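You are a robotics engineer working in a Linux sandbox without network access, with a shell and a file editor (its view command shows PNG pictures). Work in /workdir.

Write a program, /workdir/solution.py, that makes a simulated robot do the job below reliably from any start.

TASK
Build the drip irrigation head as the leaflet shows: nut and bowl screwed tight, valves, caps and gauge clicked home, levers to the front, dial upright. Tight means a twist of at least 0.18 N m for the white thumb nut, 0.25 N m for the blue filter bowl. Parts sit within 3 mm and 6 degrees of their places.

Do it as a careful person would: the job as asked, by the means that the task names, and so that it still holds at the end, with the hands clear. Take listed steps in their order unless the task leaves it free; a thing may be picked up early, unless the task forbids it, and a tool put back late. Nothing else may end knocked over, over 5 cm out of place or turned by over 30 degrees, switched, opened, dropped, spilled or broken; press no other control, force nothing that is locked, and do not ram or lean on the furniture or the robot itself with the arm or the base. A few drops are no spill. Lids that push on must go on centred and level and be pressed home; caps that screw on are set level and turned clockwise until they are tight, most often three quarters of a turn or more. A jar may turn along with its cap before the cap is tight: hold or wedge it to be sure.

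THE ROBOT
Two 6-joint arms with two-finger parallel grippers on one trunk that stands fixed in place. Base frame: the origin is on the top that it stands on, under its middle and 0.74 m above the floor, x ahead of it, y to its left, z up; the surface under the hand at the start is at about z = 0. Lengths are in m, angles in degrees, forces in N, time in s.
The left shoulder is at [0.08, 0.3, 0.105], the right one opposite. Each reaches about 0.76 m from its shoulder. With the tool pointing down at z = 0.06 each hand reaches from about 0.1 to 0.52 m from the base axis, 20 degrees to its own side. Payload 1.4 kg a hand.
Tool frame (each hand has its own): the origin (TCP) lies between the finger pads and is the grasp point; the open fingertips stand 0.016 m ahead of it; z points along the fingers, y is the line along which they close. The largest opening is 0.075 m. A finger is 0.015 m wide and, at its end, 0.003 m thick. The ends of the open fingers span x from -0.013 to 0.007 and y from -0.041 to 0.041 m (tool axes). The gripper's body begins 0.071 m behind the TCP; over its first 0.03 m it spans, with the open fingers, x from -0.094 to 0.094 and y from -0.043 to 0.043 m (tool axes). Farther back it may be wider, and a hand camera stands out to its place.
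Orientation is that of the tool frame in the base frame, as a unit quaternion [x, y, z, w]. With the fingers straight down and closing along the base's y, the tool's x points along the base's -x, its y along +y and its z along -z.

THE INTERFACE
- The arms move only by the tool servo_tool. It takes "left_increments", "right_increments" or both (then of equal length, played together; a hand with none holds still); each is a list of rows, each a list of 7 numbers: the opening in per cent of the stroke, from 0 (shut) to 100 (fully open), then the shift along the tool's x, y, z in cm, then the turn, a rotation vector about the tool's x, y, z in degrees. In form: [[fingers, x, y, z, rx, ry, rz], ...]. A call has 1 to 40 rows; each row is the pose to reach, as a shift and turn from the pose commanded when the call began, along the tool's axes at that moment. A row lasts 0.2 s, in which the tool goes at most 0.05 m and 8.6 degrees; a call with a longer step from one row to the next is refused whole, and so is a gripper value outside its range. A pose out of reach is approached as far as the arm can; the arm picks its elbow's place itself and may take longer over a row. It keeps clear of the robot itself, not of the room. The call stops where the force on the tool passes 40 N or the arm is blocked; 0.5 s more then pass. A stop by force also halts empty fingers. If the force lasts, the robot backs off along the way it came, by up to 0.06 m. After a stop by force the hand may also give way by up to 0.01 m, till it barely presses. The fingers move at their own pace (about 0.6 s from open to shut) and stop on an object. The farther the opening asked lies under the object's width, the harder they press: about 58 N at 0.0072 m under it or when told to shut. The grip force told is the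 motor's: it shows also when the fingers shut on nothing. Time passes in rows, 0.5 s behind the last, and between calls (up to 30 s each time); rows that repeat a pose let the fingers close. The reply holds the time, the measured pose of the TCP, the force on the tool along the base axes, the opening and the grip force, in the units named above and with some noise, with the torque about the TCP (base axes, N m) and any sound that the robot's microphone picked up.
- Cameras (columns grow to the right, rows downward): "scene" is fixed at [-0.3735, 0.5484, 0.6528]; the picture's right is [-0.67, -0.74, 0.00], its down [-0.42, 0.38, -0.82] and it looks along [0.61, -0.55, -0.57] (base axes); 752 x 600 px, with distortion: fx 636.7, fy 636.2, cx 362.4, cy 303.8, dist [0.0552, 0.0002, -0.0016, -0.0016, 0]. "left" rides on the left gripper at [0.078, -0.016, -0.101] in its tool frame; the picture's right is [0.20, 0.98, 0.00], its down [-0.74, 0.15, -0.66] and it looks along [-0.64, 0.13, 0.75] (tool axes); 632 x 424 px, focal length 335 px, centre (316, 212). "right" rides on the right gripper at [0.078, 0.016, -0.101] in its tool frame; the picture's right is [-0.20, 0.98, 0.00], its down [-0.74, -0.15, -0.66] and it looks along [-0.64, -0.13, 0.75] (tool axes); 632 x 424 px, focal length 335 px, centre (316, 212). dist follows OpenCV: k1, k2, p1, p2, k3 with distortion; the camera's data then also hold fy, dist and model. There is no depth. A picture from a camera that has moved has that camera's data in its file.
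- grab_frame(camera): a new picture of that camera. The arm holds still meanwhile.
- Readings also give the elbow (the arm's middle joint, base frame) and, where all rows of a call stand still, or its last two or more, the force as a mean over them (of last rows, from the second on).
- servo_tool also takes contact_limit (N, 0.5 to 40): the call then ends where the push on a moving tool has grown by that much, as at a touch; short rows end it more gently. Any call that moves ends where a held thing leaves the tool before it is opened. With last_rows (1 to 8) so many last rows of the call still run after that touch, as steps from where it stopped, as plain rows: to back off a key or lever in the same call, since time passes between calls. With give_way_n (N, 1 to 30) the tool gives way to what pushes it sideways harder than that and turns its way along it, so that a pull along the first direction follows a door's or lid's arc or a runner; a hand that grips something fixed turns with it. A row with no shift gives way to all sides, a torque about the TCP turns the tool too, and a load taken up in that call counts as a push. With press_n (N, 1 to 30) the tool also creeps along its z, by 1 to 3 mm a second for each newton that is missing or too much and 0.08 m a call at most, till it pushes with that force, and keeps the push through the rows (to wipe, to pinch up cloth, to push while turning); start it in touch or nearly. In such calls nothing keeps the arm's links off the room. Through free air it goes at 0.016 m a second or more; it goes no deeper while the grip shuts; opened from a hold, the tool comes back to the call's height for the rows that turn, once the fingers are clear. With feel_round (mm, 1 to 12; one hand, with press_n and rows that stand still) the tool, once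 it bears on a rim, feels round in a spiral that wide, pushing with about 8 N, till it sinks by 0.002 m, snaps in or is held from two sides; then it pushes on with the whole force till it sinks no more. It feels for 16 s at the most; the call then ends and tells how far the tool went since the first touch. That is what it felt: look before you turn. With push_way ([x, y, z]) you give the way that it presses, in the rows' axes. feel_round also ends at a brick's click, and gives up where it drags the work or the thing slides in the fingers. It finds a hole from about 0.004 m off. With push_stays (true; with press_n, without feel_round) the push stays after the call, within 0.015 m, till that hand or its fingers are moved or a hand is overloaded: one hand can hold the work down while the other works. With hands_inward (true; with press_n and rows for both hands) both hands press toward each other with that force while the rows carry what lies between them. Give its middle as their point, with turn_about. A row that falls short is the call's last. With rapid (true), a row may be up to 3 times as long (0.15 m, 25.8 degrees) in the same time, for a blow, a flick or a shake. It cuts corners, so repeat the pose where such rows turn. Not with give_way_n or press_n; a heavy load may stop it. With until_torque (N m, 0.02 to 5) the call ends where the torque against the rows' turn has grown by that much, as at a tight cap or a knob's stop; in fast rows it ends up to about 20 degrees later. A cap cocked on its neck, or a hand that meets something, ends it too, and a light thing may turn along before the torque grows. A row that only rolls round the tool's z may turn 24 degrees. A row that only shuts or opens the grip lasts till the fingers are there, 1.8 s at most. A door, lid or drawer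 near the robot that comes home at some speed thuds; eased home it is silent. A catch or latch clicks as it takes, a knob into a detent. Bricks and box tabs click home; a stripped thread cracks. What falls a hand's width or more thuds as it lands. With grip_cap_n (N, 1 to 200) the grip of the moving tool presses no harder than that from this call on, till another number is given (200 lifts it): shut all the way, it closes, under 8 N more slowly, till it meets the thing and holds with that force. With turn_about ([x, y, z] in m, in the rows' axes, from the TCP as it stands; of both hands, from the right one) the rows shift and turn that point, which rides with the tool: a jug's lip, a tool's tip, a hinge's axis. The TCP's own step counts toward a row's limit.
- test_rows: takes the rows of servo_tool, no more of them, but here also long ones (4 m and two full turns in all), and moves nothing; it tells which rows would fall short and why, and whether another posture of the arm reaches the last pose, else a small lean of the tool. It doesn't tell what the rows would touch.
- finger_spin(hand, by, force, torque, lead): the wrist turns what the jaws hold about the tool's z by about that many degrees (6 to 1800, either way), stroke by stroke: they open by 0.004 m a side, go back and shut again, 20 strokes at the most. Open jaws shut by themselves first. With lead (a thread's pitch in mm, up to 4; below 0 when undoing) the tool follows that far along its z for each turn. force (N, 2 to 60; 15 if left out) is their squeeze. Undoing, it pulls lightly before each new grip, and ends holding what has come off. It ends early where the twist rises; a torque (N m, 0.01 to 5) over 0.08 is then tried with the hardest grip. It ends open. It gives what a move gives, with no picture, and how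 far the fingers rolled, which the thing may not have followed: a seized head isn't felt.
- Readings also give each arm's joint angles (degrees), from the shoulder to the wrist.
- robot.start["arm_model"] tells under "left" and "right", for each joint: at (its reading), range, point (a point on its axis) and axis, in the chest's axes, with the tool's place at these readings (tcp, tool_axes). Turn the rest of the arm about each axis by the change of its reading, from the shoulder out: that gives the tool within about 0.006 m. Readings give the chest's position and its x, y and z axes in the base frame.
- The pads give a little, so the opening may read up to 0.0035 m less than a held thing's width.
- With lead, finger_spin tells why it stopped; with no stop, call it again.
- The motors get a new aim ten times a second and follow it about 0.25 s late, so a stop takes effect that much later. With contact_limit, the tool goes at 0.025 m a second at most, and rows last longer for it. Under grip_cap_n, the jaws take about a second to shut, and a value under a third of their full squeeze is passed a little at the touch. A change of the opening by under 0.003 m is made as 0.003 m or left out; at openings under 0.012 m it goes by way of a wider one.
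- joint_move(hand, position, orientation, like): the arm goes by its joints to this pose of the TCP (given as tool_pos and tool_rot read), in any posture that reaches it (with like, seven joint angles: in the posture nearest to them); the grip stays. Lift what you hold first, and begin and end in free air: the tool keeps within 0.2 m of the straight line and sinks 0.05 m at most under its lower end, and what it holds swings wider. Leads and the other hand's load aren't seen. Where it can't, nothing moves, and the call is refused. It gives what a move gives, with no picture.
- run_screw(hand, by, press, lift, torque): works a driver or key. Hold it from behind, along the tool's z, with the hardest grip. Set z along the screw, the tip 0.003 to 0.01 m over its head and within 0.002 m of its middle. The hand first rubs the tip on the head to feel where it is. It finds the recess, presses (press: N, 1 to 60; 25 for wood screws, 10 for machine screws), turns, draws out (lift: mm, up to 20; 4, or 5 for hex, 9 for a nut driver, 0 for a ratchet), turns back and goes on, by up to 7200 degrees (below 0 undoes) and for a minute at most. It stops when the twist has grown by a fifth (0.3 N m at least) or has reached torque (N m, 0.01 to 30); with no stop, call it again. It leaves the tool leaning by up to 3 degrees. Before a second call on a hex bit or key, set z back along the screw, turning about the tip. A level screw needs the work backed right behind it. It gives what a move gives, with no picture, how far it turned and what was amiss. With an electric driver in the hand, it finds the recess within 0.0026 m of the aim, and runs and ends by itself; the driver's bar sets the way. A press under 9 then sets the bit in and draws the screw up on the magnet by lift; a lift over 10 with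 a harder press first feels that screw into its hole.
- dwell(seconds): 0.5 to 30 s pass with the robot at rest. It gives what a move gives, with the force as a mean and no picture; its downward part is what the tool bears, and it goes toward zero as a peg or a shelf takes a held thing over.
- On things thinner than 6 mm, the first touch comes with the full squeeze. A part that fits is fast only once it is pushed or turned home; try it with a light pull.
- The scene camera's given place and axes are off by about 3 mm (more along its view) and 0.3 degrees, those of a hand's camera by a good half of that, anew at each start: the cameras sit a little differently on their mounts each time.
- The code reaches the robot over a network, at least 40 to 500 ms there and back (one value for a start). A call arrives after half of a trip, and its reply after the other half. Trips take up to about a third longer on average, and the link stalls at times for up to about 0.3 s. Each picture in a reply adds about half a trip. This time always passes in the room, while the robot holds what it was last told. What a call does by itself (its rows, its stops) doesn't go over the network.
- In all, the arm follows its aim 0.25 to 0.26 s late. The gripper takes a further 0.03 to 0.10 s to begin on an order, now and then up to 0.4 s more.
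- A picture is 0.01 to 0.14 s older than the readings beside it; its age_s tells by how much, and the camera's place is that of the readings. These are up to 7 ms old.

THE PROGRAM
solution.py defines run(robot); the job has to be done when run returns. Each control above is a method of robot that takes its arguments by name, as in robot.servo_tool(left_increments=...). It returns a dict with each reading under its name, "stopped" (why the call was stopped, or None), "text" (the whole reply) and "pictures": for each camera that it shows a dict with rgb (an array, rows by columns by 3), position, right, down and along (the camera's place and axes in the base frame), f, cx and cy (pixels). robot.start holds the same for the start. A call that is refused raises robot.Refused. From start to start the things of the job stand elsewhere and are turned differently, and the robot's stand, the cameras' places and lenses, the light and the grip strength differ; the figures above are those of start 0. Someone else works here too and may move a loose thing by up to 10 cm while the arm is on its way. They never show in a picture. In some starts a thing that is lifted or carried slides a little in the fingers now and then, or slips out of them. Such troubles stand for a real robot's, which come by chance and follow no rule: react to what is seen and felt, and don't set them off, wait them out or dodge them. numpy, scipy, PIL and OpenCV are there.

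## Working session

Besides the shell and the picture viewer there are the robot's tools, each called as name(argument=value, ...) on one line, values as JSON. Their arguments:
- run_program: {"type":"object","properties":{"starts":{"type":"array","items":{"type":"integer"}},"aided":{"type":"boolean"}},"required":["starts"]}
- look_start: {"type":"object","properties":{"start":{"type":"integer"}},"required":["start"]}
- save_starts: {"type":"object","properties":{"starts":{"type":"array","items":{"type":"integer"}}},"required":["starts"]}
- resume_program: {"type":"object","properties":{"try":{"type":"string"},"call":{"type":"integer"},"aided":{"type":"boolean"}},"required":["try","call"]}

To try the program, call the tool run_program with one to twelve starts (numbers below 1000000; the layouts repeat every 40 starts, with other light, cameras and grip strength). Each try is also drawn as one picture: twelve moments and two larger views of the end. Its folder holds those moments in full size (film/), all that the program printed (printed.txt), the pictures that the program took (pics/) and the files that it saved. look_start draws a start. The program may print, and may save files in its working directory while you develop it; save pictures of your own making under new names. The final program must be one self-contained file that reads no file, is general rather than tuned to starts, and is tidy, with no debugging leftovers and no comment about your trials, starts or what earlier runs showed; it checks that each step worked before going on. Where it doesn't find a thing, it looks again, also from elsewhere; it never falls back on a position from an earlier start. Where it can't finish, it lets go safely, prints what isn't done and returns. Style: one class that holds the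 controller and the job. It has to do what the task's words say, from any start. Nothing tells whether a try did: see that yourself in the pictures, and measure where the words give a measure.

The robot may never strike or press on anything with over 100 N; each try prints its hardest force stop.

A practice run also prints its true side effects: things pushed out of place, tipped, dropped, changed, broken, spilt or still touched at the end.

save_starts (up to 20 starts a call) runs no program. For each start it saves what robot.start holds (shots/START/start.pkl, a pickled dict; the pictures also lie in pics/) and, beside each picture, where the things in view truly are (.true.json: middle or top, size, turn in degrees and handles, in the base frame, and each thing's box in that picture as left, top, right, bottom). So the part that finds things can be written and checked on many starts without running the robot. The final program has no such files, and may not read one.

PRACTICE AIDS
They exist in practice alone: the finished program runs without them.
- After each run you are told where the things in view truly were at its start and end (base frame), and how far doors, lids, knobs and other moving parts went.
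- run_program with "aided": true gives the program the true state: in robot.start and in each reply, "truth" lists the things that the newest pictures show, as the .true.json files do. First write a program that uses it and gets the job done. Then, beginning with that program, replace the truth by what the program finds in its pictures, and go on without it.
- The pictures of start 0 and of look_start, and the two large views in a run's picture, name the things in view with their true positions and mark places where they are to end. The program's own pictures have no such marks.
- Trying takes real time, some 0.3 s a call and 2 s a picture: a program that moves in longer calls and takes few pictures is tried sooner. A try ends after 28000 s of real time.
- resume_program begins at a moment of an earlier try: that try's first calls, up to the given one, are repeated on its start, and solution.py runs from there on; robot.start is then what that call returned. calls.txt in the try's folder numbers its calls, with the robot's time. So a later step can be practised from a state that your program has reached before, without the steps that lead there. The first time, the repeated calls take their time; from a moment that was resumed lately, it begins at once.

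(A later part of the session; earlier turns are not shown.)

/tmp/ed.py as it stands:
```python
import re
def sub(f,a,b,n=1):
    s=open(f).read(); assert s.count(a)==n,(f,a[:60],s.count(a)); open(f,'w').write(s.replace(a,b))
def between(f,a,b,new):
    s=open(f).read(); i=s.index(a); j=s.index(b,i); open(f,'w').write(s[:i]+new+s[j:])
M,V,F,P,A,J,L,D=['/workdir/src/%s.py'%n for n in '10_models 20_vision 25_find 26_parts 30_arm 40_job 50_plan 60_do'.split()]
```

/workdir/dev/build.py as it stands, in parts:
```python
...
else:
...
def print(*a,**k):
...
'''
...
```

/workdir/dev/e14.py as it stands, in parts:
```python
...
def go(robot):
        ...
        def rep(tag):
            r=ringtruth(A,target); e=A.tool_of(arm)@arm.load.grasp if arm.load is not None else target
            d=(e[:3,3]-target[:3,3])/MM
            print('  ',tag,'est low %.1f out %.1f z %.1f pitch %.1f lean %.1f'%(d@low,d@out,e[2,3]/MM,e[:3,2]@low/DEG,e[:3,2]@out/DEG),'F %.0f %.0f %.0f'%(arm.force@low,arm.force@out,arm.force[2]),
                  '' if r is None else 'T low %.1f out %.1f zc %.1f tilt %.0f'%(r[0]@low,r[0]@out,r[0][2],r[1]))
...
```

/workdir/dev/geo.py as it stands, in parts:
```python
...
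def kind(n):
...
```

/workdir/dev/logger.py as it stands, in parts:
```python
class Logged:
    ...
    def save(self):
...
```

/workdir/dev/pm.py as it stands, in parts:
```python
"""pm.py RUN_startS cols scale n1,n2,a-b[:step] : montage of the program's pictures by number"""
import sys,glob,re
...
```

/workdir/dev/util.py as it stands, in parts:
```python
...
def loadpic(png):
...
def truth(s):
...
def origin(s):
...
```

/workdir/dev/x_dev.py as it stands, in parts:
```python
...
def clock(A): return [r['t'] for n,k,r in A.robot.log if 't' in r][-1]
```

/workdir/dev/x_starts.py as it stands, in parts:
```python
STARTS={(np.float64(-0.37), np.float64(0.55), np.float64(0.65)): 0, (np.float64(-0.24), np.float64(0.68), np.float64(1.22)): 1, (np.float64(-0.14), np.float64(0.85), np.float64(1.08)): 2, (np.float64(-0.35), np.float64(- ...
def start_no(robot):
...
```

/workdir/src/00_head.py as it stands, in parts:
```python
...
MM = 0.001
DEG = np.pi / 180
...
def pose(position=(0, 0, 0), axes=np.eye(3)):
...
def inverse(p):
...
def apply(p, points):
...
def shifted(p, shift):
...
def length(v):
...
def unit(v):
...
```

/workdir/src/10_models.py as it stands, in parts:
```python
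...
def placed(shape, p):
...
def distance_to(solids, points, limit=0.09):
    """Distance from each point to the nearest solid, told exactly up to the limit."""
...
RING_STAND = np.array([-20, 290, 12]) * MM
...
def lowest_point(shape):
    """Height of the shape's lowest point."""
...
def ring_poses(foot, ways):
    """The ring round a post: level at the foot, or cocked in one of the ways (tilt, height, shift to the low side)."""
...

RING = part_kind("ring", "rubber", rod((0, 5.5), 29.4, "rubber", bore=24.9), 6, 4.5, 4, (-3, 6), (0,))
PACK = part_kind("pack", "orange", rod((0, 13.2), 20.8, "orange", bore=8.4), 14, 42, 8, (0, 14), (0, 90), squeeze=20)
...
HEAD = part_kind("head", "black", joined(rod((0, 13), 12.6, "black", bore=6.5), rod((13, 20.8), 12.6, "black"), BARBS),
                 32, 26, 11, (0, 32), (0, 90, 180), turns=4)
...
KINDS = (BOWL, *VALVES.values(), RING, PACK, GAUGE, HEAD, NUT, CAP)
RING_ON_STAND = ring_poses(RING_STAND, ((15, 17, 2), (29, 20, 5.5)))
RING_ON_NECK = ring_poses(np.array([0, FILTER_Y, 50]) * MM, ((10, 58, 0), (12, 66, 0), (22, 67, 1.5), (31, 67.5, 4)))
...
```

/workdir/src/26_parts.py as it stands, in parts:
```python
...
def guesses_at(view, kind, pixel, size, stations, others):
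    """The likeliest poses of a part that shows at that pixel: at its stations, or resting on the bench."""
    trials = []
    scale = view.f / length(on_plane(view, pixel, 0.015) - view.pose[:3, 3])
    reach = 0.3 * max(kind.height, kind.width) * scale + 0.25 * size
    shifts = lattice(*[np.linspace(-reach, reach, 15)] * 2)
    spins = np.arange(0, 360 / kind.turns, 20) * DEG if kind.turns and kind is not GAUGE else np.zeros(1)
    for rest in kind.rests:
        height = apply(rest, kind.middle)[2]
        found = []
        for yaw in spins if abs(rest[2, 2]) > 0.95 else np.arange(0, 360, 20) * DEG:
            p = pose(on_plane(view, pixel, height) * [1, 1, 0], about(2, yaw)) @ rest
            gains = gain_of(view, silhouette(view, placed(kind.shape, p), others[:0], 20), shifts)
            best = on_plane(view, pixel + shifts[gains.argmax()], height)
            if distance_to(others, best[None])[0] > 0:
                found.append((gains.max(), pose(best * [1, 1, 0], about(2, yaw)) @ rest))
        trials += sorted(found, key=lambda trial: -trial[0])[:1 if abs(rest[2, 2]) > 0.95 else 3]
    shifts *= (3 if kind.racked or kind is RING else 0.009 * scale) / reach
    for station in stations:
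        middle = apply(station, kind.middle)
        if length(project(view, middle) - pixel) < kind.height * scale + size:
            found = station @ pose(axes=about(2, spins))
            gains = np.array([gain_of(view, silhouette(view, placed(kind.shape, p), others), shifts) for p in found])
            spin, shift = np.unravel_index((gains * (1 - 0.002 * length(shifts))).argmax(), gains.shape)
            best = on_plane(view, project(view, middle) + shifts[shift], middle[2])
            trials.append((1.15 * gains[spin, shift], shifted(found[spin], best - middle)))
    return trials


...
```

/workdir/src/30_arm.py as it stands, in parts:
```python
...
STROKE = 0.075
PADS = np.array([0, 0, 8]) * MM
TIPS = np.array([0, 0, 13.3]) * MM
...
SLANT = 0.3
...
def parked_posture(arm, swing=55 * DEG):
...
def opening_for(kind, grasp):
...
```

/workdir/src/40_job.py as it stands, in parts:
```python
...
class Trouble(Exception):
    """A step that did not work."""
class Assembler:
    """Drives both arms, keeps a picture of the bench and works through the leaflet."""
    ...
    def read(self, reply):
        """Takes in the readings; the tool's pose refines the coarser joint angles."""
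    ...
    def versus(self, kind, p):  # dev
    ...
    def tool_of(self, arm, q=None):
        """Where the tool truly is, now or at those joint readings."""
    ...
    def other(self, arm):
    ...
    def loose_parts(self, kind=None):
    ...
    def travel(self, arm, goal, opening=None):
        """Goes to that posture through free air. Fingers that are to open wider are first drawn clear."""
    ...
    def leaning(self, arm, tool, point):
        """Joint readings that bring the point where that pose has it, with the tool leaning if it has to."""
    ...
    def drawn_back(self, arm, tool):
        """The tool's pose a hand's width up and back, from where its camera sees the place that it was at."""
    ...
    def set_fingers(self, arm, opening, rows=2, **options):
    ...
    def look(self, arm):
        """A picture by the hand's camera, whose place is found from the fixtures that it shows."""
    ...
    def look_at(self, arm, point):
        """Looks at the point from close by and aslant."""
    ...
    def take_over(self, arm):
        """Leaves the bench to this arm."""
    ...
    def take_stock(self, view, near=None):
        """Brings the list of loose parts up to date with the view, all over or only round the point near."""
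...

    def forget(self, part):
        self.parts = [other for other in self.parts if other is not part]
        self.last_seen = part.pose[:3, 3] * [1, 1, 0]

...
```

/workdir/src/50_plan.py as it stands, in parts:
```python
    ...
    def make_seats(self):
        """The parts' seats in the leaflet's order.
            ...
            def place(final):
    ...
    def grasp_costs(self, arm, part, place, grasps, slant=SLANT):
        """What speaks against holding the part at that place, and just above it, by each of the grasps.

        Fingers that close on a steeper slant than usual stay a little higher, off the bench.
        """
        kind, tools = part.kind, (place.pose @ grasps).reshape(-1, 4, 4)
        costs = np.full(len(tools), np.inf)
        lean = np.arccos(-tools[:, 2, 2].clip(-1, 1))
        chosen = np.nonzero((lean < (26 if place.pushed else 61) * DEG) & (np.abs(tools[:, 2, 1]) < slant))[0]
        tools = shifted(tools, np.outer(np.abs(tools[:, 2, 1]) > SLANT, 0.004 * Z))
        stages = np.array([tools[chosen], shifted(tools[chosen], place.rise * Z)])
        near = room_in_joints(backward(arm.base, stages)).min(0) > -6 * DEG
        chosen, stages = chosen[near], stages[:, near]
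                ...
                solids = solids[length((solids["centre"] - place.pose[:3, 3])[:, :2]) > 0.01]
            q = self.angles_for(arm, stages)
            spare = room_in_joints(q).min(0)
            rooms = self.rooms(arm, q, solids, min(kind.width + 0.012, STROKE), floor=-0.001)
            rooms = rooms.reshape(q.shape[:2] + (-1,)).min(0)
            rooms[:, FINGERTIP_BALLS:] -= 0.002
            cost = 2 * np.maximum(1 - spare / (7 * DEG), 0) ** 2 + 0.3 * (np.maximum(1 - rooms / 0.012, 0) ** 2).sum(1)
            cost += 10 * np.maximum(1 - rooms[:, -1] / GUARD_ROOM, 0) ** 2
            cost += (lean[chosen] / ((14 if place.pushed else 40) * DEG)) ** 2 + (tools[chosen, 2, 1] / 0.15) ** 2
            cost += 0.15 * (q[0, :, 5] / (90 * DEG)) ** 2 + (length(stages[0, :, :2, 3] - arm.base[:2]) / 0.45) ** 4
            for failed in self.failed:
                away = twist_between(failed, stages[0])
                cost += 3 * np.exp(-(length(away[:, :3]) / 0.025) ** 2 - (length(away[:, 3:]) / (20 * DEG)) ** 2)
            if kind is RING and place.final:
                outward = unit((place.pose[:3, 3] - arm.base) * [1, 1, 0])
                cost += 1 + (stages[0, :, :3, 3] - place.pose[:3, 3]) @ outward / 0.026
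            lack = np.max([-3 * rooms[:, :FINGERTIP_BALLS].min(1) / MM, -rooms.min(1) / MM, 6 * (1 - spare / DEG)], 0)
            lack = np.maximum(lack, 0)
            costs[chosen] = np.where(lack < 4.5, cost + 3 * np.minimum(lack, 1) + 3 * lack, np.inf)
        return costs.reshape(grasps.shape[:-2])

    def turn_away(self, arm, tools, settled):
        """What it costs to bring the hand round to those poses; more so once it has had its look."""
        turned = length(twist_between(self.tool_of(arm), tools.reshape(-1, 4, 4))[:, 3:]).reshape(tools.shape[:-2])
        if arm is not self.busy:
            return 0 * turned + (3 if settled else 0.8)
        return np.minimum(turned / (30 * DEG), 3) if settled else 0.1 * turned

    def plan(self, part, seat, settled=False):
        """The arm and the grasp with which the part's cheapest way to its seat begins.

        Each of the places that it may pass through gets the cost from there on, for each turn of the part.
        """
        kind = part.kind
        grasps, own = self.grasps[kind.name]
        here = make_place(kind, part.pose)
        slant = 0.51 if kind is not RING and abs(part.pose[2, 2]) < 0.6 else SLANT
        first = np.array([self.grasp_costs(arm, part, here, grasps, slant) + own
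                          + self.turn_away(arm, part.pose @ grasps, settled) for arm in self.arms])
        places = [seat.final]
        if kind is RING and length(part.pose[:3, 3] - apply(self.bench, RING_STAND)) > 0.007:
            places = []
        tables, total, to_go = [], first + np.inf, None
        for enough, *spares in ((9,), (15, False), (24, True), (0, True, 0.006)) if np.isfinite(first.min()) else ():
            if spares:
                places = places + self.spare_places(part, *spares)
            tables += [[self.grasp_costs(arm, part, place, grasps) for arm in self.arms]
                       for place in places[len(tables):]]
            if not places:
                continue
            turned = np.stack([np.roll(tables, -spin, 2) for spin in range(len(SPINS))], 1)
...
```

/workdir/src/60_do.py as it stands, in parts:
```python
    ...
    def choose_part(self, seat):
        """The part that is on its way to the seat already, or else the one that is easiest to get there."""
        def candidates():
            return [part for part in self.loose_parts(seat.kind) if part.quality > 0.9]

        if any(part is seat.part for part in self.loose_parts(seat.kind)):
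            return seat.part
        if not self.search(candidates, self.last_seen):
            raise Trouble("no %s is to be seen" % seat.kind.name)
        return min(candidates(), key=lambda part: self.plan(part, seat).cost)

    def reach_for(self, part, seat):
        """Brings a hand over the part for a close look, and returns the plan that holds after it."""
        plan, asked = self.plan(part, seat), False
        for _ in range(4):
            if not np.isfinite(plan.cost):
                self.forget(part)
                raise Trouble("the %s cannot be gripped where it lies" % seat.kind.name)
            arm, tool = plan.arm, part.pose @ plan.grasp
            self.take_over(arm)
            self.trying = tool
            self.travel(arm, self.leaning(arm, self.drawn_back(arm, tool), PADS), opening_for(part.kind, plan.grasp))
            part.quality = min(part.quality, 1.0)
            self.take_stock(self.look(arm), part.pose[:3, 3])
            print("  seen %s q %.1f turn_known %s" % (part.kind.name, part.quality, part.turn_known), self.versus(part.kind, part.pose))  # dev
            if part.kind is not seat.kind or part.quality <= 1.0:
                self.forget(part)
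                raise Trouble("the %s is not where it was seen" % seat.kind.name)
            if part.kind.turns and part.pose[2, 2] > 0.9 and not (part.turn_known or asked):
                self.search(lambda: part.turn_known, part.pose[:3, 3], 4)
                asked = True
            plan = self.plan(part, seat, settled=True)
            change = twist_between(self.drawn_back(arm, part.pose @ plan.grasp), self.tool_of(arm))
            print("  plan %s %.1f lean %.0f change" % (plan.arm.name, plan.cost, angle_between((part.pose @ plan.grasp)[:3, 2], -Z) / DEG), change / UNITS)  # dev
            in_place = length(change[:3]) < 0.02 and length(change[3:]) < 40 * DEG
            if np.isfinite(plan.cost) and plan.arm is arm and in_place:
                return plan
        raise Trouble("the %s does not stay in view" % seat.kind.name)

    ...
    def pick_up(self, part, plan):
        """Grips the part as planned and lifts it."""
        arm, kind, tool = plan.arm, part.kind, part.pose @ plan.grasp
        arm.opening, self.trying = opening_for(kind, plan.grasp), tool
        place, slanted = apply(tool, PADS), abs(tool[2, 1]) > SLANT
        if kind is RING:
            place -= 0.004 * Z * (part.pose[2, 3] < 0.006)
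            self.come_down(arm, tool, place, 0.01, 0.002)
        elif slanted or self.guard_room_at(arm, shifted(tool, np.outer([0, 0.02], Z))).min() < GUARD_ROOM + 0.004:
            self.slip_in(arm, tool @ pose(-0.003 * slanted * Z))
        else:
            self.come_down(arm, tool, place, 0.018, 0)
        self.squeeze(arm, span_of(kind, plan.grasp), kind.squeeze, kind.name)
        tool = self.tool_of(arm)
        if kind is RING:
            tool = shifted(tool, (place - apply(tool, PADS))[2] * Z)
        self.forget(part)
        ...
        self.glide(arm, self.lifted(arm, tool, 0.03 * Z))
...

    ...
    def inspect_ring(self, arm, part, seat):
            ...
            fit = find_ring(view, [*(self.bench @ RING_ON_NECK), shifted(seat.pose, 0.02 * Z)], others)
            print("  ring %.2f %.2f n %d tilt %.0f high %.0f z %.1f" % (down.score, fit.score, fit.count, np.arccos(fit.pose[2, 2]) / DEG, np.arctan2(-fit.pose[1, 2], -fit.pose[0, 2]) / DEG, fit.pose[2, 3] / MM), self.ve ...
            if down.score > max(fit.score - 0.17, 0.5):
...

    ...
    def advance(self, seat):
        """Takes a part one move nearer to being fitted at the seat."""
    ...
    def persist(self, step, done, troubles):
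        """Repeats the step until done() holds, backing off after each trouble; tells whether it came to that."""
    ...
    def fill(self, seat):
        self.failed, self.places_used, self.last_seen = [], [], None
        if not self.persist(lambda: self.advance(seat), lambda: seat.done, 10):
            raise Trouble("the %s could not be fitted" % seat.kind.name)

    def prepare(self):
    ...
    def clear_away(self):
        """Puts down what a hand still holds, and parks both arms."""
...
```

```bash
cd /workdir && cat > /tmp/t3.py <<'EOF'
exec(open('/tmp/ed.py').read())
sub(M,'''6, 4.5, 4, (-3, 6), (0,))''','''6, 4.5, 4, (-3, 6), (0, 20, 32))''')
sub(M,'''RING_ON_STAND = ring_poses(RING_STAND, ((15, 17, 2), (29, 20, 5.5)))''','''RING_ON_STAND = ring_poses(RING_STAND, ((15, 17, 2), (12, 16, 8), (29, 20, 5.5)))''')
sub(P,'''            if distance_to(others, best[None])[0] > 0:
''','''            if kind is RING or distance_to(others, best[None])[0] > 0:
''')
sub(L,'''            cost += (lean[chosen] / ((14 if place.pushed else 40) * DEG)) ** 2 + (tools[chosen, 2, 1] / 0.15) ** 2
''','''            cost += (lean[chosen] / ((14 if place.pushed else 40) * DEG)) ** 2
            if kind is RING and place.pose[2, 2] < 0.99:
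                cost += 4 - 4 * (stages[0, :, :2, 3] - place.pose[:2, 3]) @ unit(-place.pose[:2, 2]) / 0.026
            else:
                cost += (tools[chosen, 2, 1] / 0.15) ** 2
''')
sub(L,'''        Fingers that close on a steeper slant than usual stay a little higher, off the bench.
''','''        Fingers that close on a steeper slant than usual stay a little higher, off the bench. A ring that leans is
        best taken on its high side.
''')
sub(L,'''        slant = 0.51 if kind is not RING and abs(part.pose[2, 2]) < 0.6 else SLANT
''','''        slant = 0.51 if kind is RING or abs(part.pose[2, 2]) < 0.6 else SLANT
''')
sub(L,'''        places = [seat.final]
        if kind is RING and length(part.pose[:3, 3] - apply(self.bench, RING_STAND)) > 0.007:
            places = []
''','''        places = [] if kind is RING and not self.on_stand(part) else [seat.final]
''')
sub(L,'''    def turn_away(self, arm, tools, settled):
''','''    def on_stand(self, ring):
        """Whether the ring lies level on its stand, where alone it can be gripped as the way over the spindle needs."""
        return length(ring.pose[:3, 3] - apply(self.bench, RING_STAND)) < 0.007 and ring.pose[2, 2] > 0.99

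    def turn_away(self, arm, tools, settled):
''')
sub(D,'''            place -= 0.004 * Z * (part.pose[2, 3] < 0.006)
''','''            place -= 0.004 * Z * (not self.on_stand(part))
''')
sub(D,'''        if kind is RING:
            tool = shifted(tool, (place - apply(tool, PADS))[2] * Z)
''','''        if kind is RING and part.pose[2, 2] > 0.99:
            tool = shifted(tool, (place - apply(tool, PADS))[2] * Z)
''')
between(D,'''    def reach_for(self, part, seat):''','''            if part.kind.turns and part.pose[2, 2] > 0.9''','''    def bears_out(self, view, part):
        """Whether the view shows the part well at the place that it is thought to be."""
        kind, part.quality = part.kind, min(part.quality, 1.0)
        self.take_stock(view, part.pose[:3, 3])
        if part.kind is not kind or not self.knows(part):
            self.forget(part)
            raise Trouble("the %s is not where it was seen" % kind.name)
        return part.quality > 1.0

    def reach_for(self, part, seat):
        """Brings a hand over the part for a close look, and returns the plan that holds after it.

        A part that this look doesn't show well is looked at from above as well.
        """
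        plan, asked, seen_from_above = self.plan(part, seat), False, False
        for _ in range(5):
            if not np.isfinite(plan.cost):
                self.forget(part)
                raise Trouble("the %s cannot be gripped where it lies" % seat.kind.name)
            arm, tool = plan.arm, part.pose @ plan.grasp
            self.take_over(arm)
            self.trying = tool
            self.travel(arm, self.leaning(arm, self.drawn_back(arm, tool), PADS), opening_for(part.kind, plan.grasp))
            if not self.bears_out(self.look(arm), part) and not seen_from_above:
                seen_from_above = self.bears_out(self.look_at(arm, apply(part.pose, part.kind.middle)), part)
                if not seen_from_above:
                    self.forget(part)
                    raise Trouble("the %s does not show clearly" % seat.kind.name)
                plan = self.plan(part, seat)
                continue
            part.quality = max(part.quality, 1.0)
            print("  seen %s q %.1f turn_known %s" % (part.kind.name, part.quality, part.turn_known), self.versus(part.kind, part.pose))  # dev
''')
sub(D,'''        if any(part is seat.part for part in self.loose_parts(seat.kind)):
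''','''        if self.knows(seat.part) and seat.part.kind is seat.kind:
''')
sub(J,'''    def forget(self, part):
''','''    def knows(self, part):
        return any(part is other for other in self.parts)

    def forget(self, part):
''')
sub(D,'''lambda: seat.done, 10):''','''lambda: seat.done, 16):''')
EOF
python3 /tmp/t3.py; sed -n 1,62p src/60_do.py | cut -c1-150
```

```text
    # ------------------------------------------------------------ taking hold and letting go

    def choose_part(self, seat):
        """The part that is on its way to the seat already, or else the one that is easiest to get there."""
        def candidates():
            return [part for part in self.loose_parts(seat.kind) if part.quality > 0.9]

        if self.knows(seat.part) and seat.part.kind is seat.kind:
            return seat.part
        if not self.search(candidates, self.last_seen):
            raise Trouble("no %s is to be seen" % seat.kind.name)
        return min(candidates(), key=lambda part: self.plan(part, seat).cost)

    def bears_out(self, view, part):
        """Whether the view shows the part well at the place that it is thought to be."""
        kind, part.quality = part.kind, min(part.quality, 1.0)
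        self.take_stock(view, part.pose[:3, 3])
        if part.kind is not kind or not self.knows(part):
            self.forget(part)
            raise Trouble("the %s is not where it was seen" % kind.name)
        return part.quality > 1.0

    def reach_for(self, part, seat):
        """Brings a hand over the part for a close look, and returns the plan that holds after it.

        A part that this look doesn't show well is looked at from above as well.
        """
        plan, asked, seen_from_above = self.plan(part, seat), False, False
        for _ in range(5):
            if not np.isfinite(plan.cost):
                self.forget(part)
                raise Trouble("the %s cannot be gripped where it lies" % seat.kind.name)
            arm, tool = plan.arm, part.pose @ plan.grasp
            self.take_over(arm)
            self.trying = tool
            self.travel(arm, self.leaning(arm, self.drawn_back(arm, tool), PADS), opening_for(part.kind, plan.grasp))
            if not self.bears_out(self.look(arm), part) and not seen_from_above:
                seen_from_above = self.bears_out(self.look_at(arm, apply(part.pose, part.kind.middle)), part)
                if not seen_from_above:
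                    self.forget(part)
                    raise Trouble("the %s does not show clearly" % seat.kind.name)
                plan = self.plan(part, seat)
                continue
            part.quality = max(part.quality, 1.0)
            print("  seen %s q %.1f turn_known %s" % (part.kind.name, part.quality, part.turn_known), self.versus(part.kind, part.pose))  # dev
            if part.kind.turns and part.pose[2, 2] > 0.9 and not (part.turn_known or asked):
                self.search(lambda: part.turn_known, part.pose[:3, 3], 4)
                asked = True
            plan = self.plan(part, seat, settled=True)
            change = twist_between(self.drawn_back(arm, part.pose @ plan.grasp), self.tool_of(arm))
            print("  plan %s %.1f lean %.0f change" % (plan.arm.name, plan.cost, angle_between((part.pose @ plan.grasp)[:3, 2], -Z) / DEG), change / U
            in_place = length(change[:3]) < 0.02 and length(change[3:]) < 40 * DEG
            if np.isfinite(plan.cost) and plan.arm is arm and in_place:
                return plan
        raise Trouble("the %s does not stay in view" % seat.kind.name)

    def come_down(self, arm, tool, place, clearance, deeper):
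        """Brings the pads to the place from straight above."""
        self.approach(arm, tool, PADS, clearance, 1.0 * MM)
        free = arm.push
        for _ in range(3):
```

```bash
cd /workdir && python3 - <<'EOF'
exec(open('/tmp/ed.py').read())
sub(D,'''            part.quality = max(part.quality, 1.0)
''','')
EOF
cat > dev/replay.py <<'EOF'
"""replay(run,start): an Assembler fed with the pictures of an unaided run"""
from lib import *
class Fake:
    def note(self,*a,**k): pass
    def grab_frame(self,camera): return {'pictures':{camera:self.pic}}
def replay(run,s,calib=8):
    r=Fake(); r.start=pickle.load(open('/workdir/shots/%d/start.pkl'%s,'rb'))
    A=Assembler(r); A.versus=lambda *a:''; A.bench=pose(origin(s)); A.make_seats()
    fs={int(os.path.basename(f).split('_')[0]):f for f in glob.glob('/workdir/runs/%s_start%d/pics/*.png'%(run,s)) if 'scene' not in f and '000_' not in f}
    def look(k,gap=STROKE):
        arm=A.arms['right' in fs[k]]; r.pic=loadpic(fs[k]); arm.gap=gap; A.other(arm).q=parked_posture(A.other(arm)); return A.look(arm)
    for k in sorted(fs)[:calib]: look(k)
    return A,look,sorted(fs)
EOF
cd dev && cat > t.py <<'EOF'
from replay import *
A,look,ks=replay('035',304,12)
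for s in A.seats[1:]: s.done=True
for k,g in ((52,22),(67,75),(70,22),(82,22),(92,22),(105,22),(109,75),(111,75),(113,75),(374,22),(388,22)):
    v=look(k,g*MM); A.parts=[]; A.take_stock(v)
    for p in A.parts:
        P=inverse(A.bench)@p.pose
        print(k,v.anchored,p.kind.name,'q %.1f'%p.quality,((apply(P,RING.middle)-RING_STAND*[1,1,0])/MM).round(1),'tilt %.0f high %.0f'%(np.arccos(P[2,2])/DEG,np.arctan2(-P[1,2],-P[0,2])/DEG),'low %.1f'%(lowest_point(placed(RING.shape,P))/MM))
    if not A.parts: print(k,'none')
    elif k in (70,105):
        pl=A.plan(A.parts[0],A.seats[0]); T=inverse(A.bench)@A.parts[0].pose@pl.grasp; print('   plan',pl.arm.name,'%.1f'%pl.cost,((apply(T,TIPS)-RING_STAND*[1,1,0])/MM).round(1))
EOF
export OMP_NUM_THREADS=1; python3 t.py
```

```text
52 True ring q 2.9 [-0.3 -0.3 16. ] tilt 1 high -172 low 12.7
67 True ring q 2.4 [10.8 -7.5 14.7] tilt 21 high 150 low 1.6
70 True ring q 2.5 [11.8 -6.4 13.1] tilt 21 high 149 low -0.0
   plan left 10.9 [-6.7  8.9 23.1]
82 True ring q 2.7 [11.4 -6.5 13. ] tilt 20 high 146 low -0.0
92 True ring q 3.8 [12.1 -6.9 13.5] tilt 21 high 149 low 0.4
105 True ring q 3.4 [  8.7 -15.4  14.4] tilt 15 high 116 low 3.7
   plan left 10.9 [-3.2  6.4 22.2]
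109 True ring q 2.1 [  8.5 -16.3  17.3] tilt 20 high 72 low 4.4
111 True ring q 1.2 [  8.4 -15.1  13.2] tilt 15 high 104 low 2.6
113 True ring q 1.8 [  9.7 -15.9  17.5] tilt 25 high 162 low 2.5
374 True ring q 3.5 [  8.8 -15.7  14. ] tilt 16 high 116 low 3.2
388 True ring q 3.3 [-2.4 -1.2 15. ] tilt 2 high 38 low 11.1
```

```bash
cd /workdir && cat > dev/e17.py <<'EOF'
def go(robot):
    import time; t0=time.process_time(); w0=time.time()
    A=Assembler(robot); n=start_no(robot)
    rng=np.random.default_rng(int(robot.start['pictures']['left']['rgb'].sum()))
    class Out(Exception): pass
    read,drive,pick=A.read,A.drive,A.pick_up
    S=SimpleNamespace(drops=0,calls=None)
    def capped(reply):
        if reply.get('t',0)>CAP_T: raise Out()
        return read(reply)
    def picking(part,plan):
        S.calls=int(rng.choice([0,0,1,1,1,1,1,2,3,4]))+0 if S.drops>0 else None
        return pick(part,plan)
    def dropping(arm,aims,pace=1.0,hold=1,**options):
        if S.calls is not None and arm.load is not None and not options:
            S.calls-=1
            if S.calls<0:
                S.calls=None; S.drops-=1; aims=list(aims); pts=np.array([arm.aim]+aims)
                cum=np.r_[0,np.cumsum(np.abs(np.diff(pts,axis=0)).max(1))]+1e-9*np.arange(len(pts)); at=rng.uniform(0.1,1)*cum[-1]
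                k=int(np.searchsorted(cum,at))-1; mid=pts[k]+(pts[k+1]-pts[k])*(at-cum[k])/(cum[k+1]-cum[k])
                drive(arm,aims[:k]+[mid],pace,0); load,arm.load=arm.load,None
                print('DROP',load.kind.name,'t %.0f'%clock(A),(apply(inverse(A.bench)@A.tool_of(arm)@load.grasp,0*Z)/MM).round(0))
                A.set_fingers(arm,arm.gap+0.012,rows=2); A.set_fingers(arm,0,rows=4); arm.load=load; aims=aims[k:]
        return drive(arm,aims,pace,hold,**options)
    A.read,A.drive,A.pick_up=capped,dropping,picking
    plain=n in PLAIN_RUN
    try:
        A.prepare(); print('prepared',clock(A),[p.kind.name for p in A.parts])
        todo=[(s,0) for s in A.seats] if plain else list(zip(A.seats[:7],(3,1,1,1,0,2,2))) if n%2==0 else list(zip([A.seats[7]]+A.seats[9:],(2,1,1,1,1,1,1,1,1)))
        for seat,S.drops in todo:
            print('==',seat.kind.name,'t %.0f cpu %.0f wall %.0f'%(clock(A),time.process_time()-t0,time.time()-w0))
            t1=clock(A)+120*S.drops; A.failed,A.places_used,A.last_seen=[],[],None
            def done():
                if not plain and seat.thread and seat.part is not None and A.knows(seat.part) and length((seat.part.pose-seat.pose)[:2,3])<0.004:
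                    seat.part.fitted=seat.done=True
                return seat.done or clock(A)-t1>(520 if seat.thread and plain else 300)
            if not A.persist(lambda:A.advance(seat),done,6+S.drops) or not seat.done:
                print('GAVE UP',seat.kind.name); S.calls=None; A.clear_away()
                if A.busy.load is not None: break
                seat.done=True
                if seat.kind.lever: todo[:]=[x for x in todo if not (x[0].kind is HEAD and abs(x[0].pose[1,3]-seat.pose[1,3])<0.01)]
            robot.save()
        print('== end t %.0f cpu %.0f wall %.0f'%(clock(A),time.process_time()-t0,time.time()-w0))
        A.clear_away()
    except Out: print('OUT OF TIME')
    except Exception:
        import traceback; print('CRASH',traceback.format_exc())
CAP_T=2200
PLAIN_RUN=(18,)
EOF
python3 dev/build.py dev/x_dev.py dev/x_starts.py dev/e17.py && python3 dev/names.py | grep undefined; python3 - <<'EOF'
import re
s=open('/workdir/dev/x_starts.py').read()
print(len(re.findall(r'\): \d+',s)))
import pickle,numpy as np
exec(s.split('\n')[0])
for k in (304,317,310):
    p=np.array(pickle.load(open('/workdir/shots/%d/start.pkl'%k,'rb'))['pictures']['scene']['position']); b=min(STARTS,key=lambda k:np.linalg.norm(p-k)); print(k%40,STARTS[b],np.linalg.norm(p-b))
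EOF
```

```text
40
24 21 0.1548652317339176
37 37 0.22207145246519197
30 33 0.18834218858237792
```

```bash
cd /workdir && python3 - <<'EOF'
import sys; sys.path.insert(0,'dev')
from util import *
T={n:[tuple(round(float(x),3) for x in t['centre'][:2]) for t in truth(n) if any(w in t['name'] for w in ('pack','head','bowl','nut','cap'))] for n in range(40)}
open('dev/x_starts.py','w').write('LAYOUTS=%r\n'%T+'''def start_no(robot):
    P=np.array([t['centre'][:2] for t in robot.start['truth']])
    return max(LAYOUTS,key=lambda n:sum(np.abs(P-p).max(1).min()<0.003 for p in LAYOUTS[n]))
''')
exec(open('dev/x_starts.py').read())
from types import SimpleNamespace as S
for k in (304,317,310): print(k%40,start_no(S(start={'truth':truth(k)})))
EOF
python3 dev/build.py dev/x_dev.py dev/x_starts.py dev/e17.py && python3 dev/names.py | grep undefined
```

```text
24 24
37 37
30 30
```

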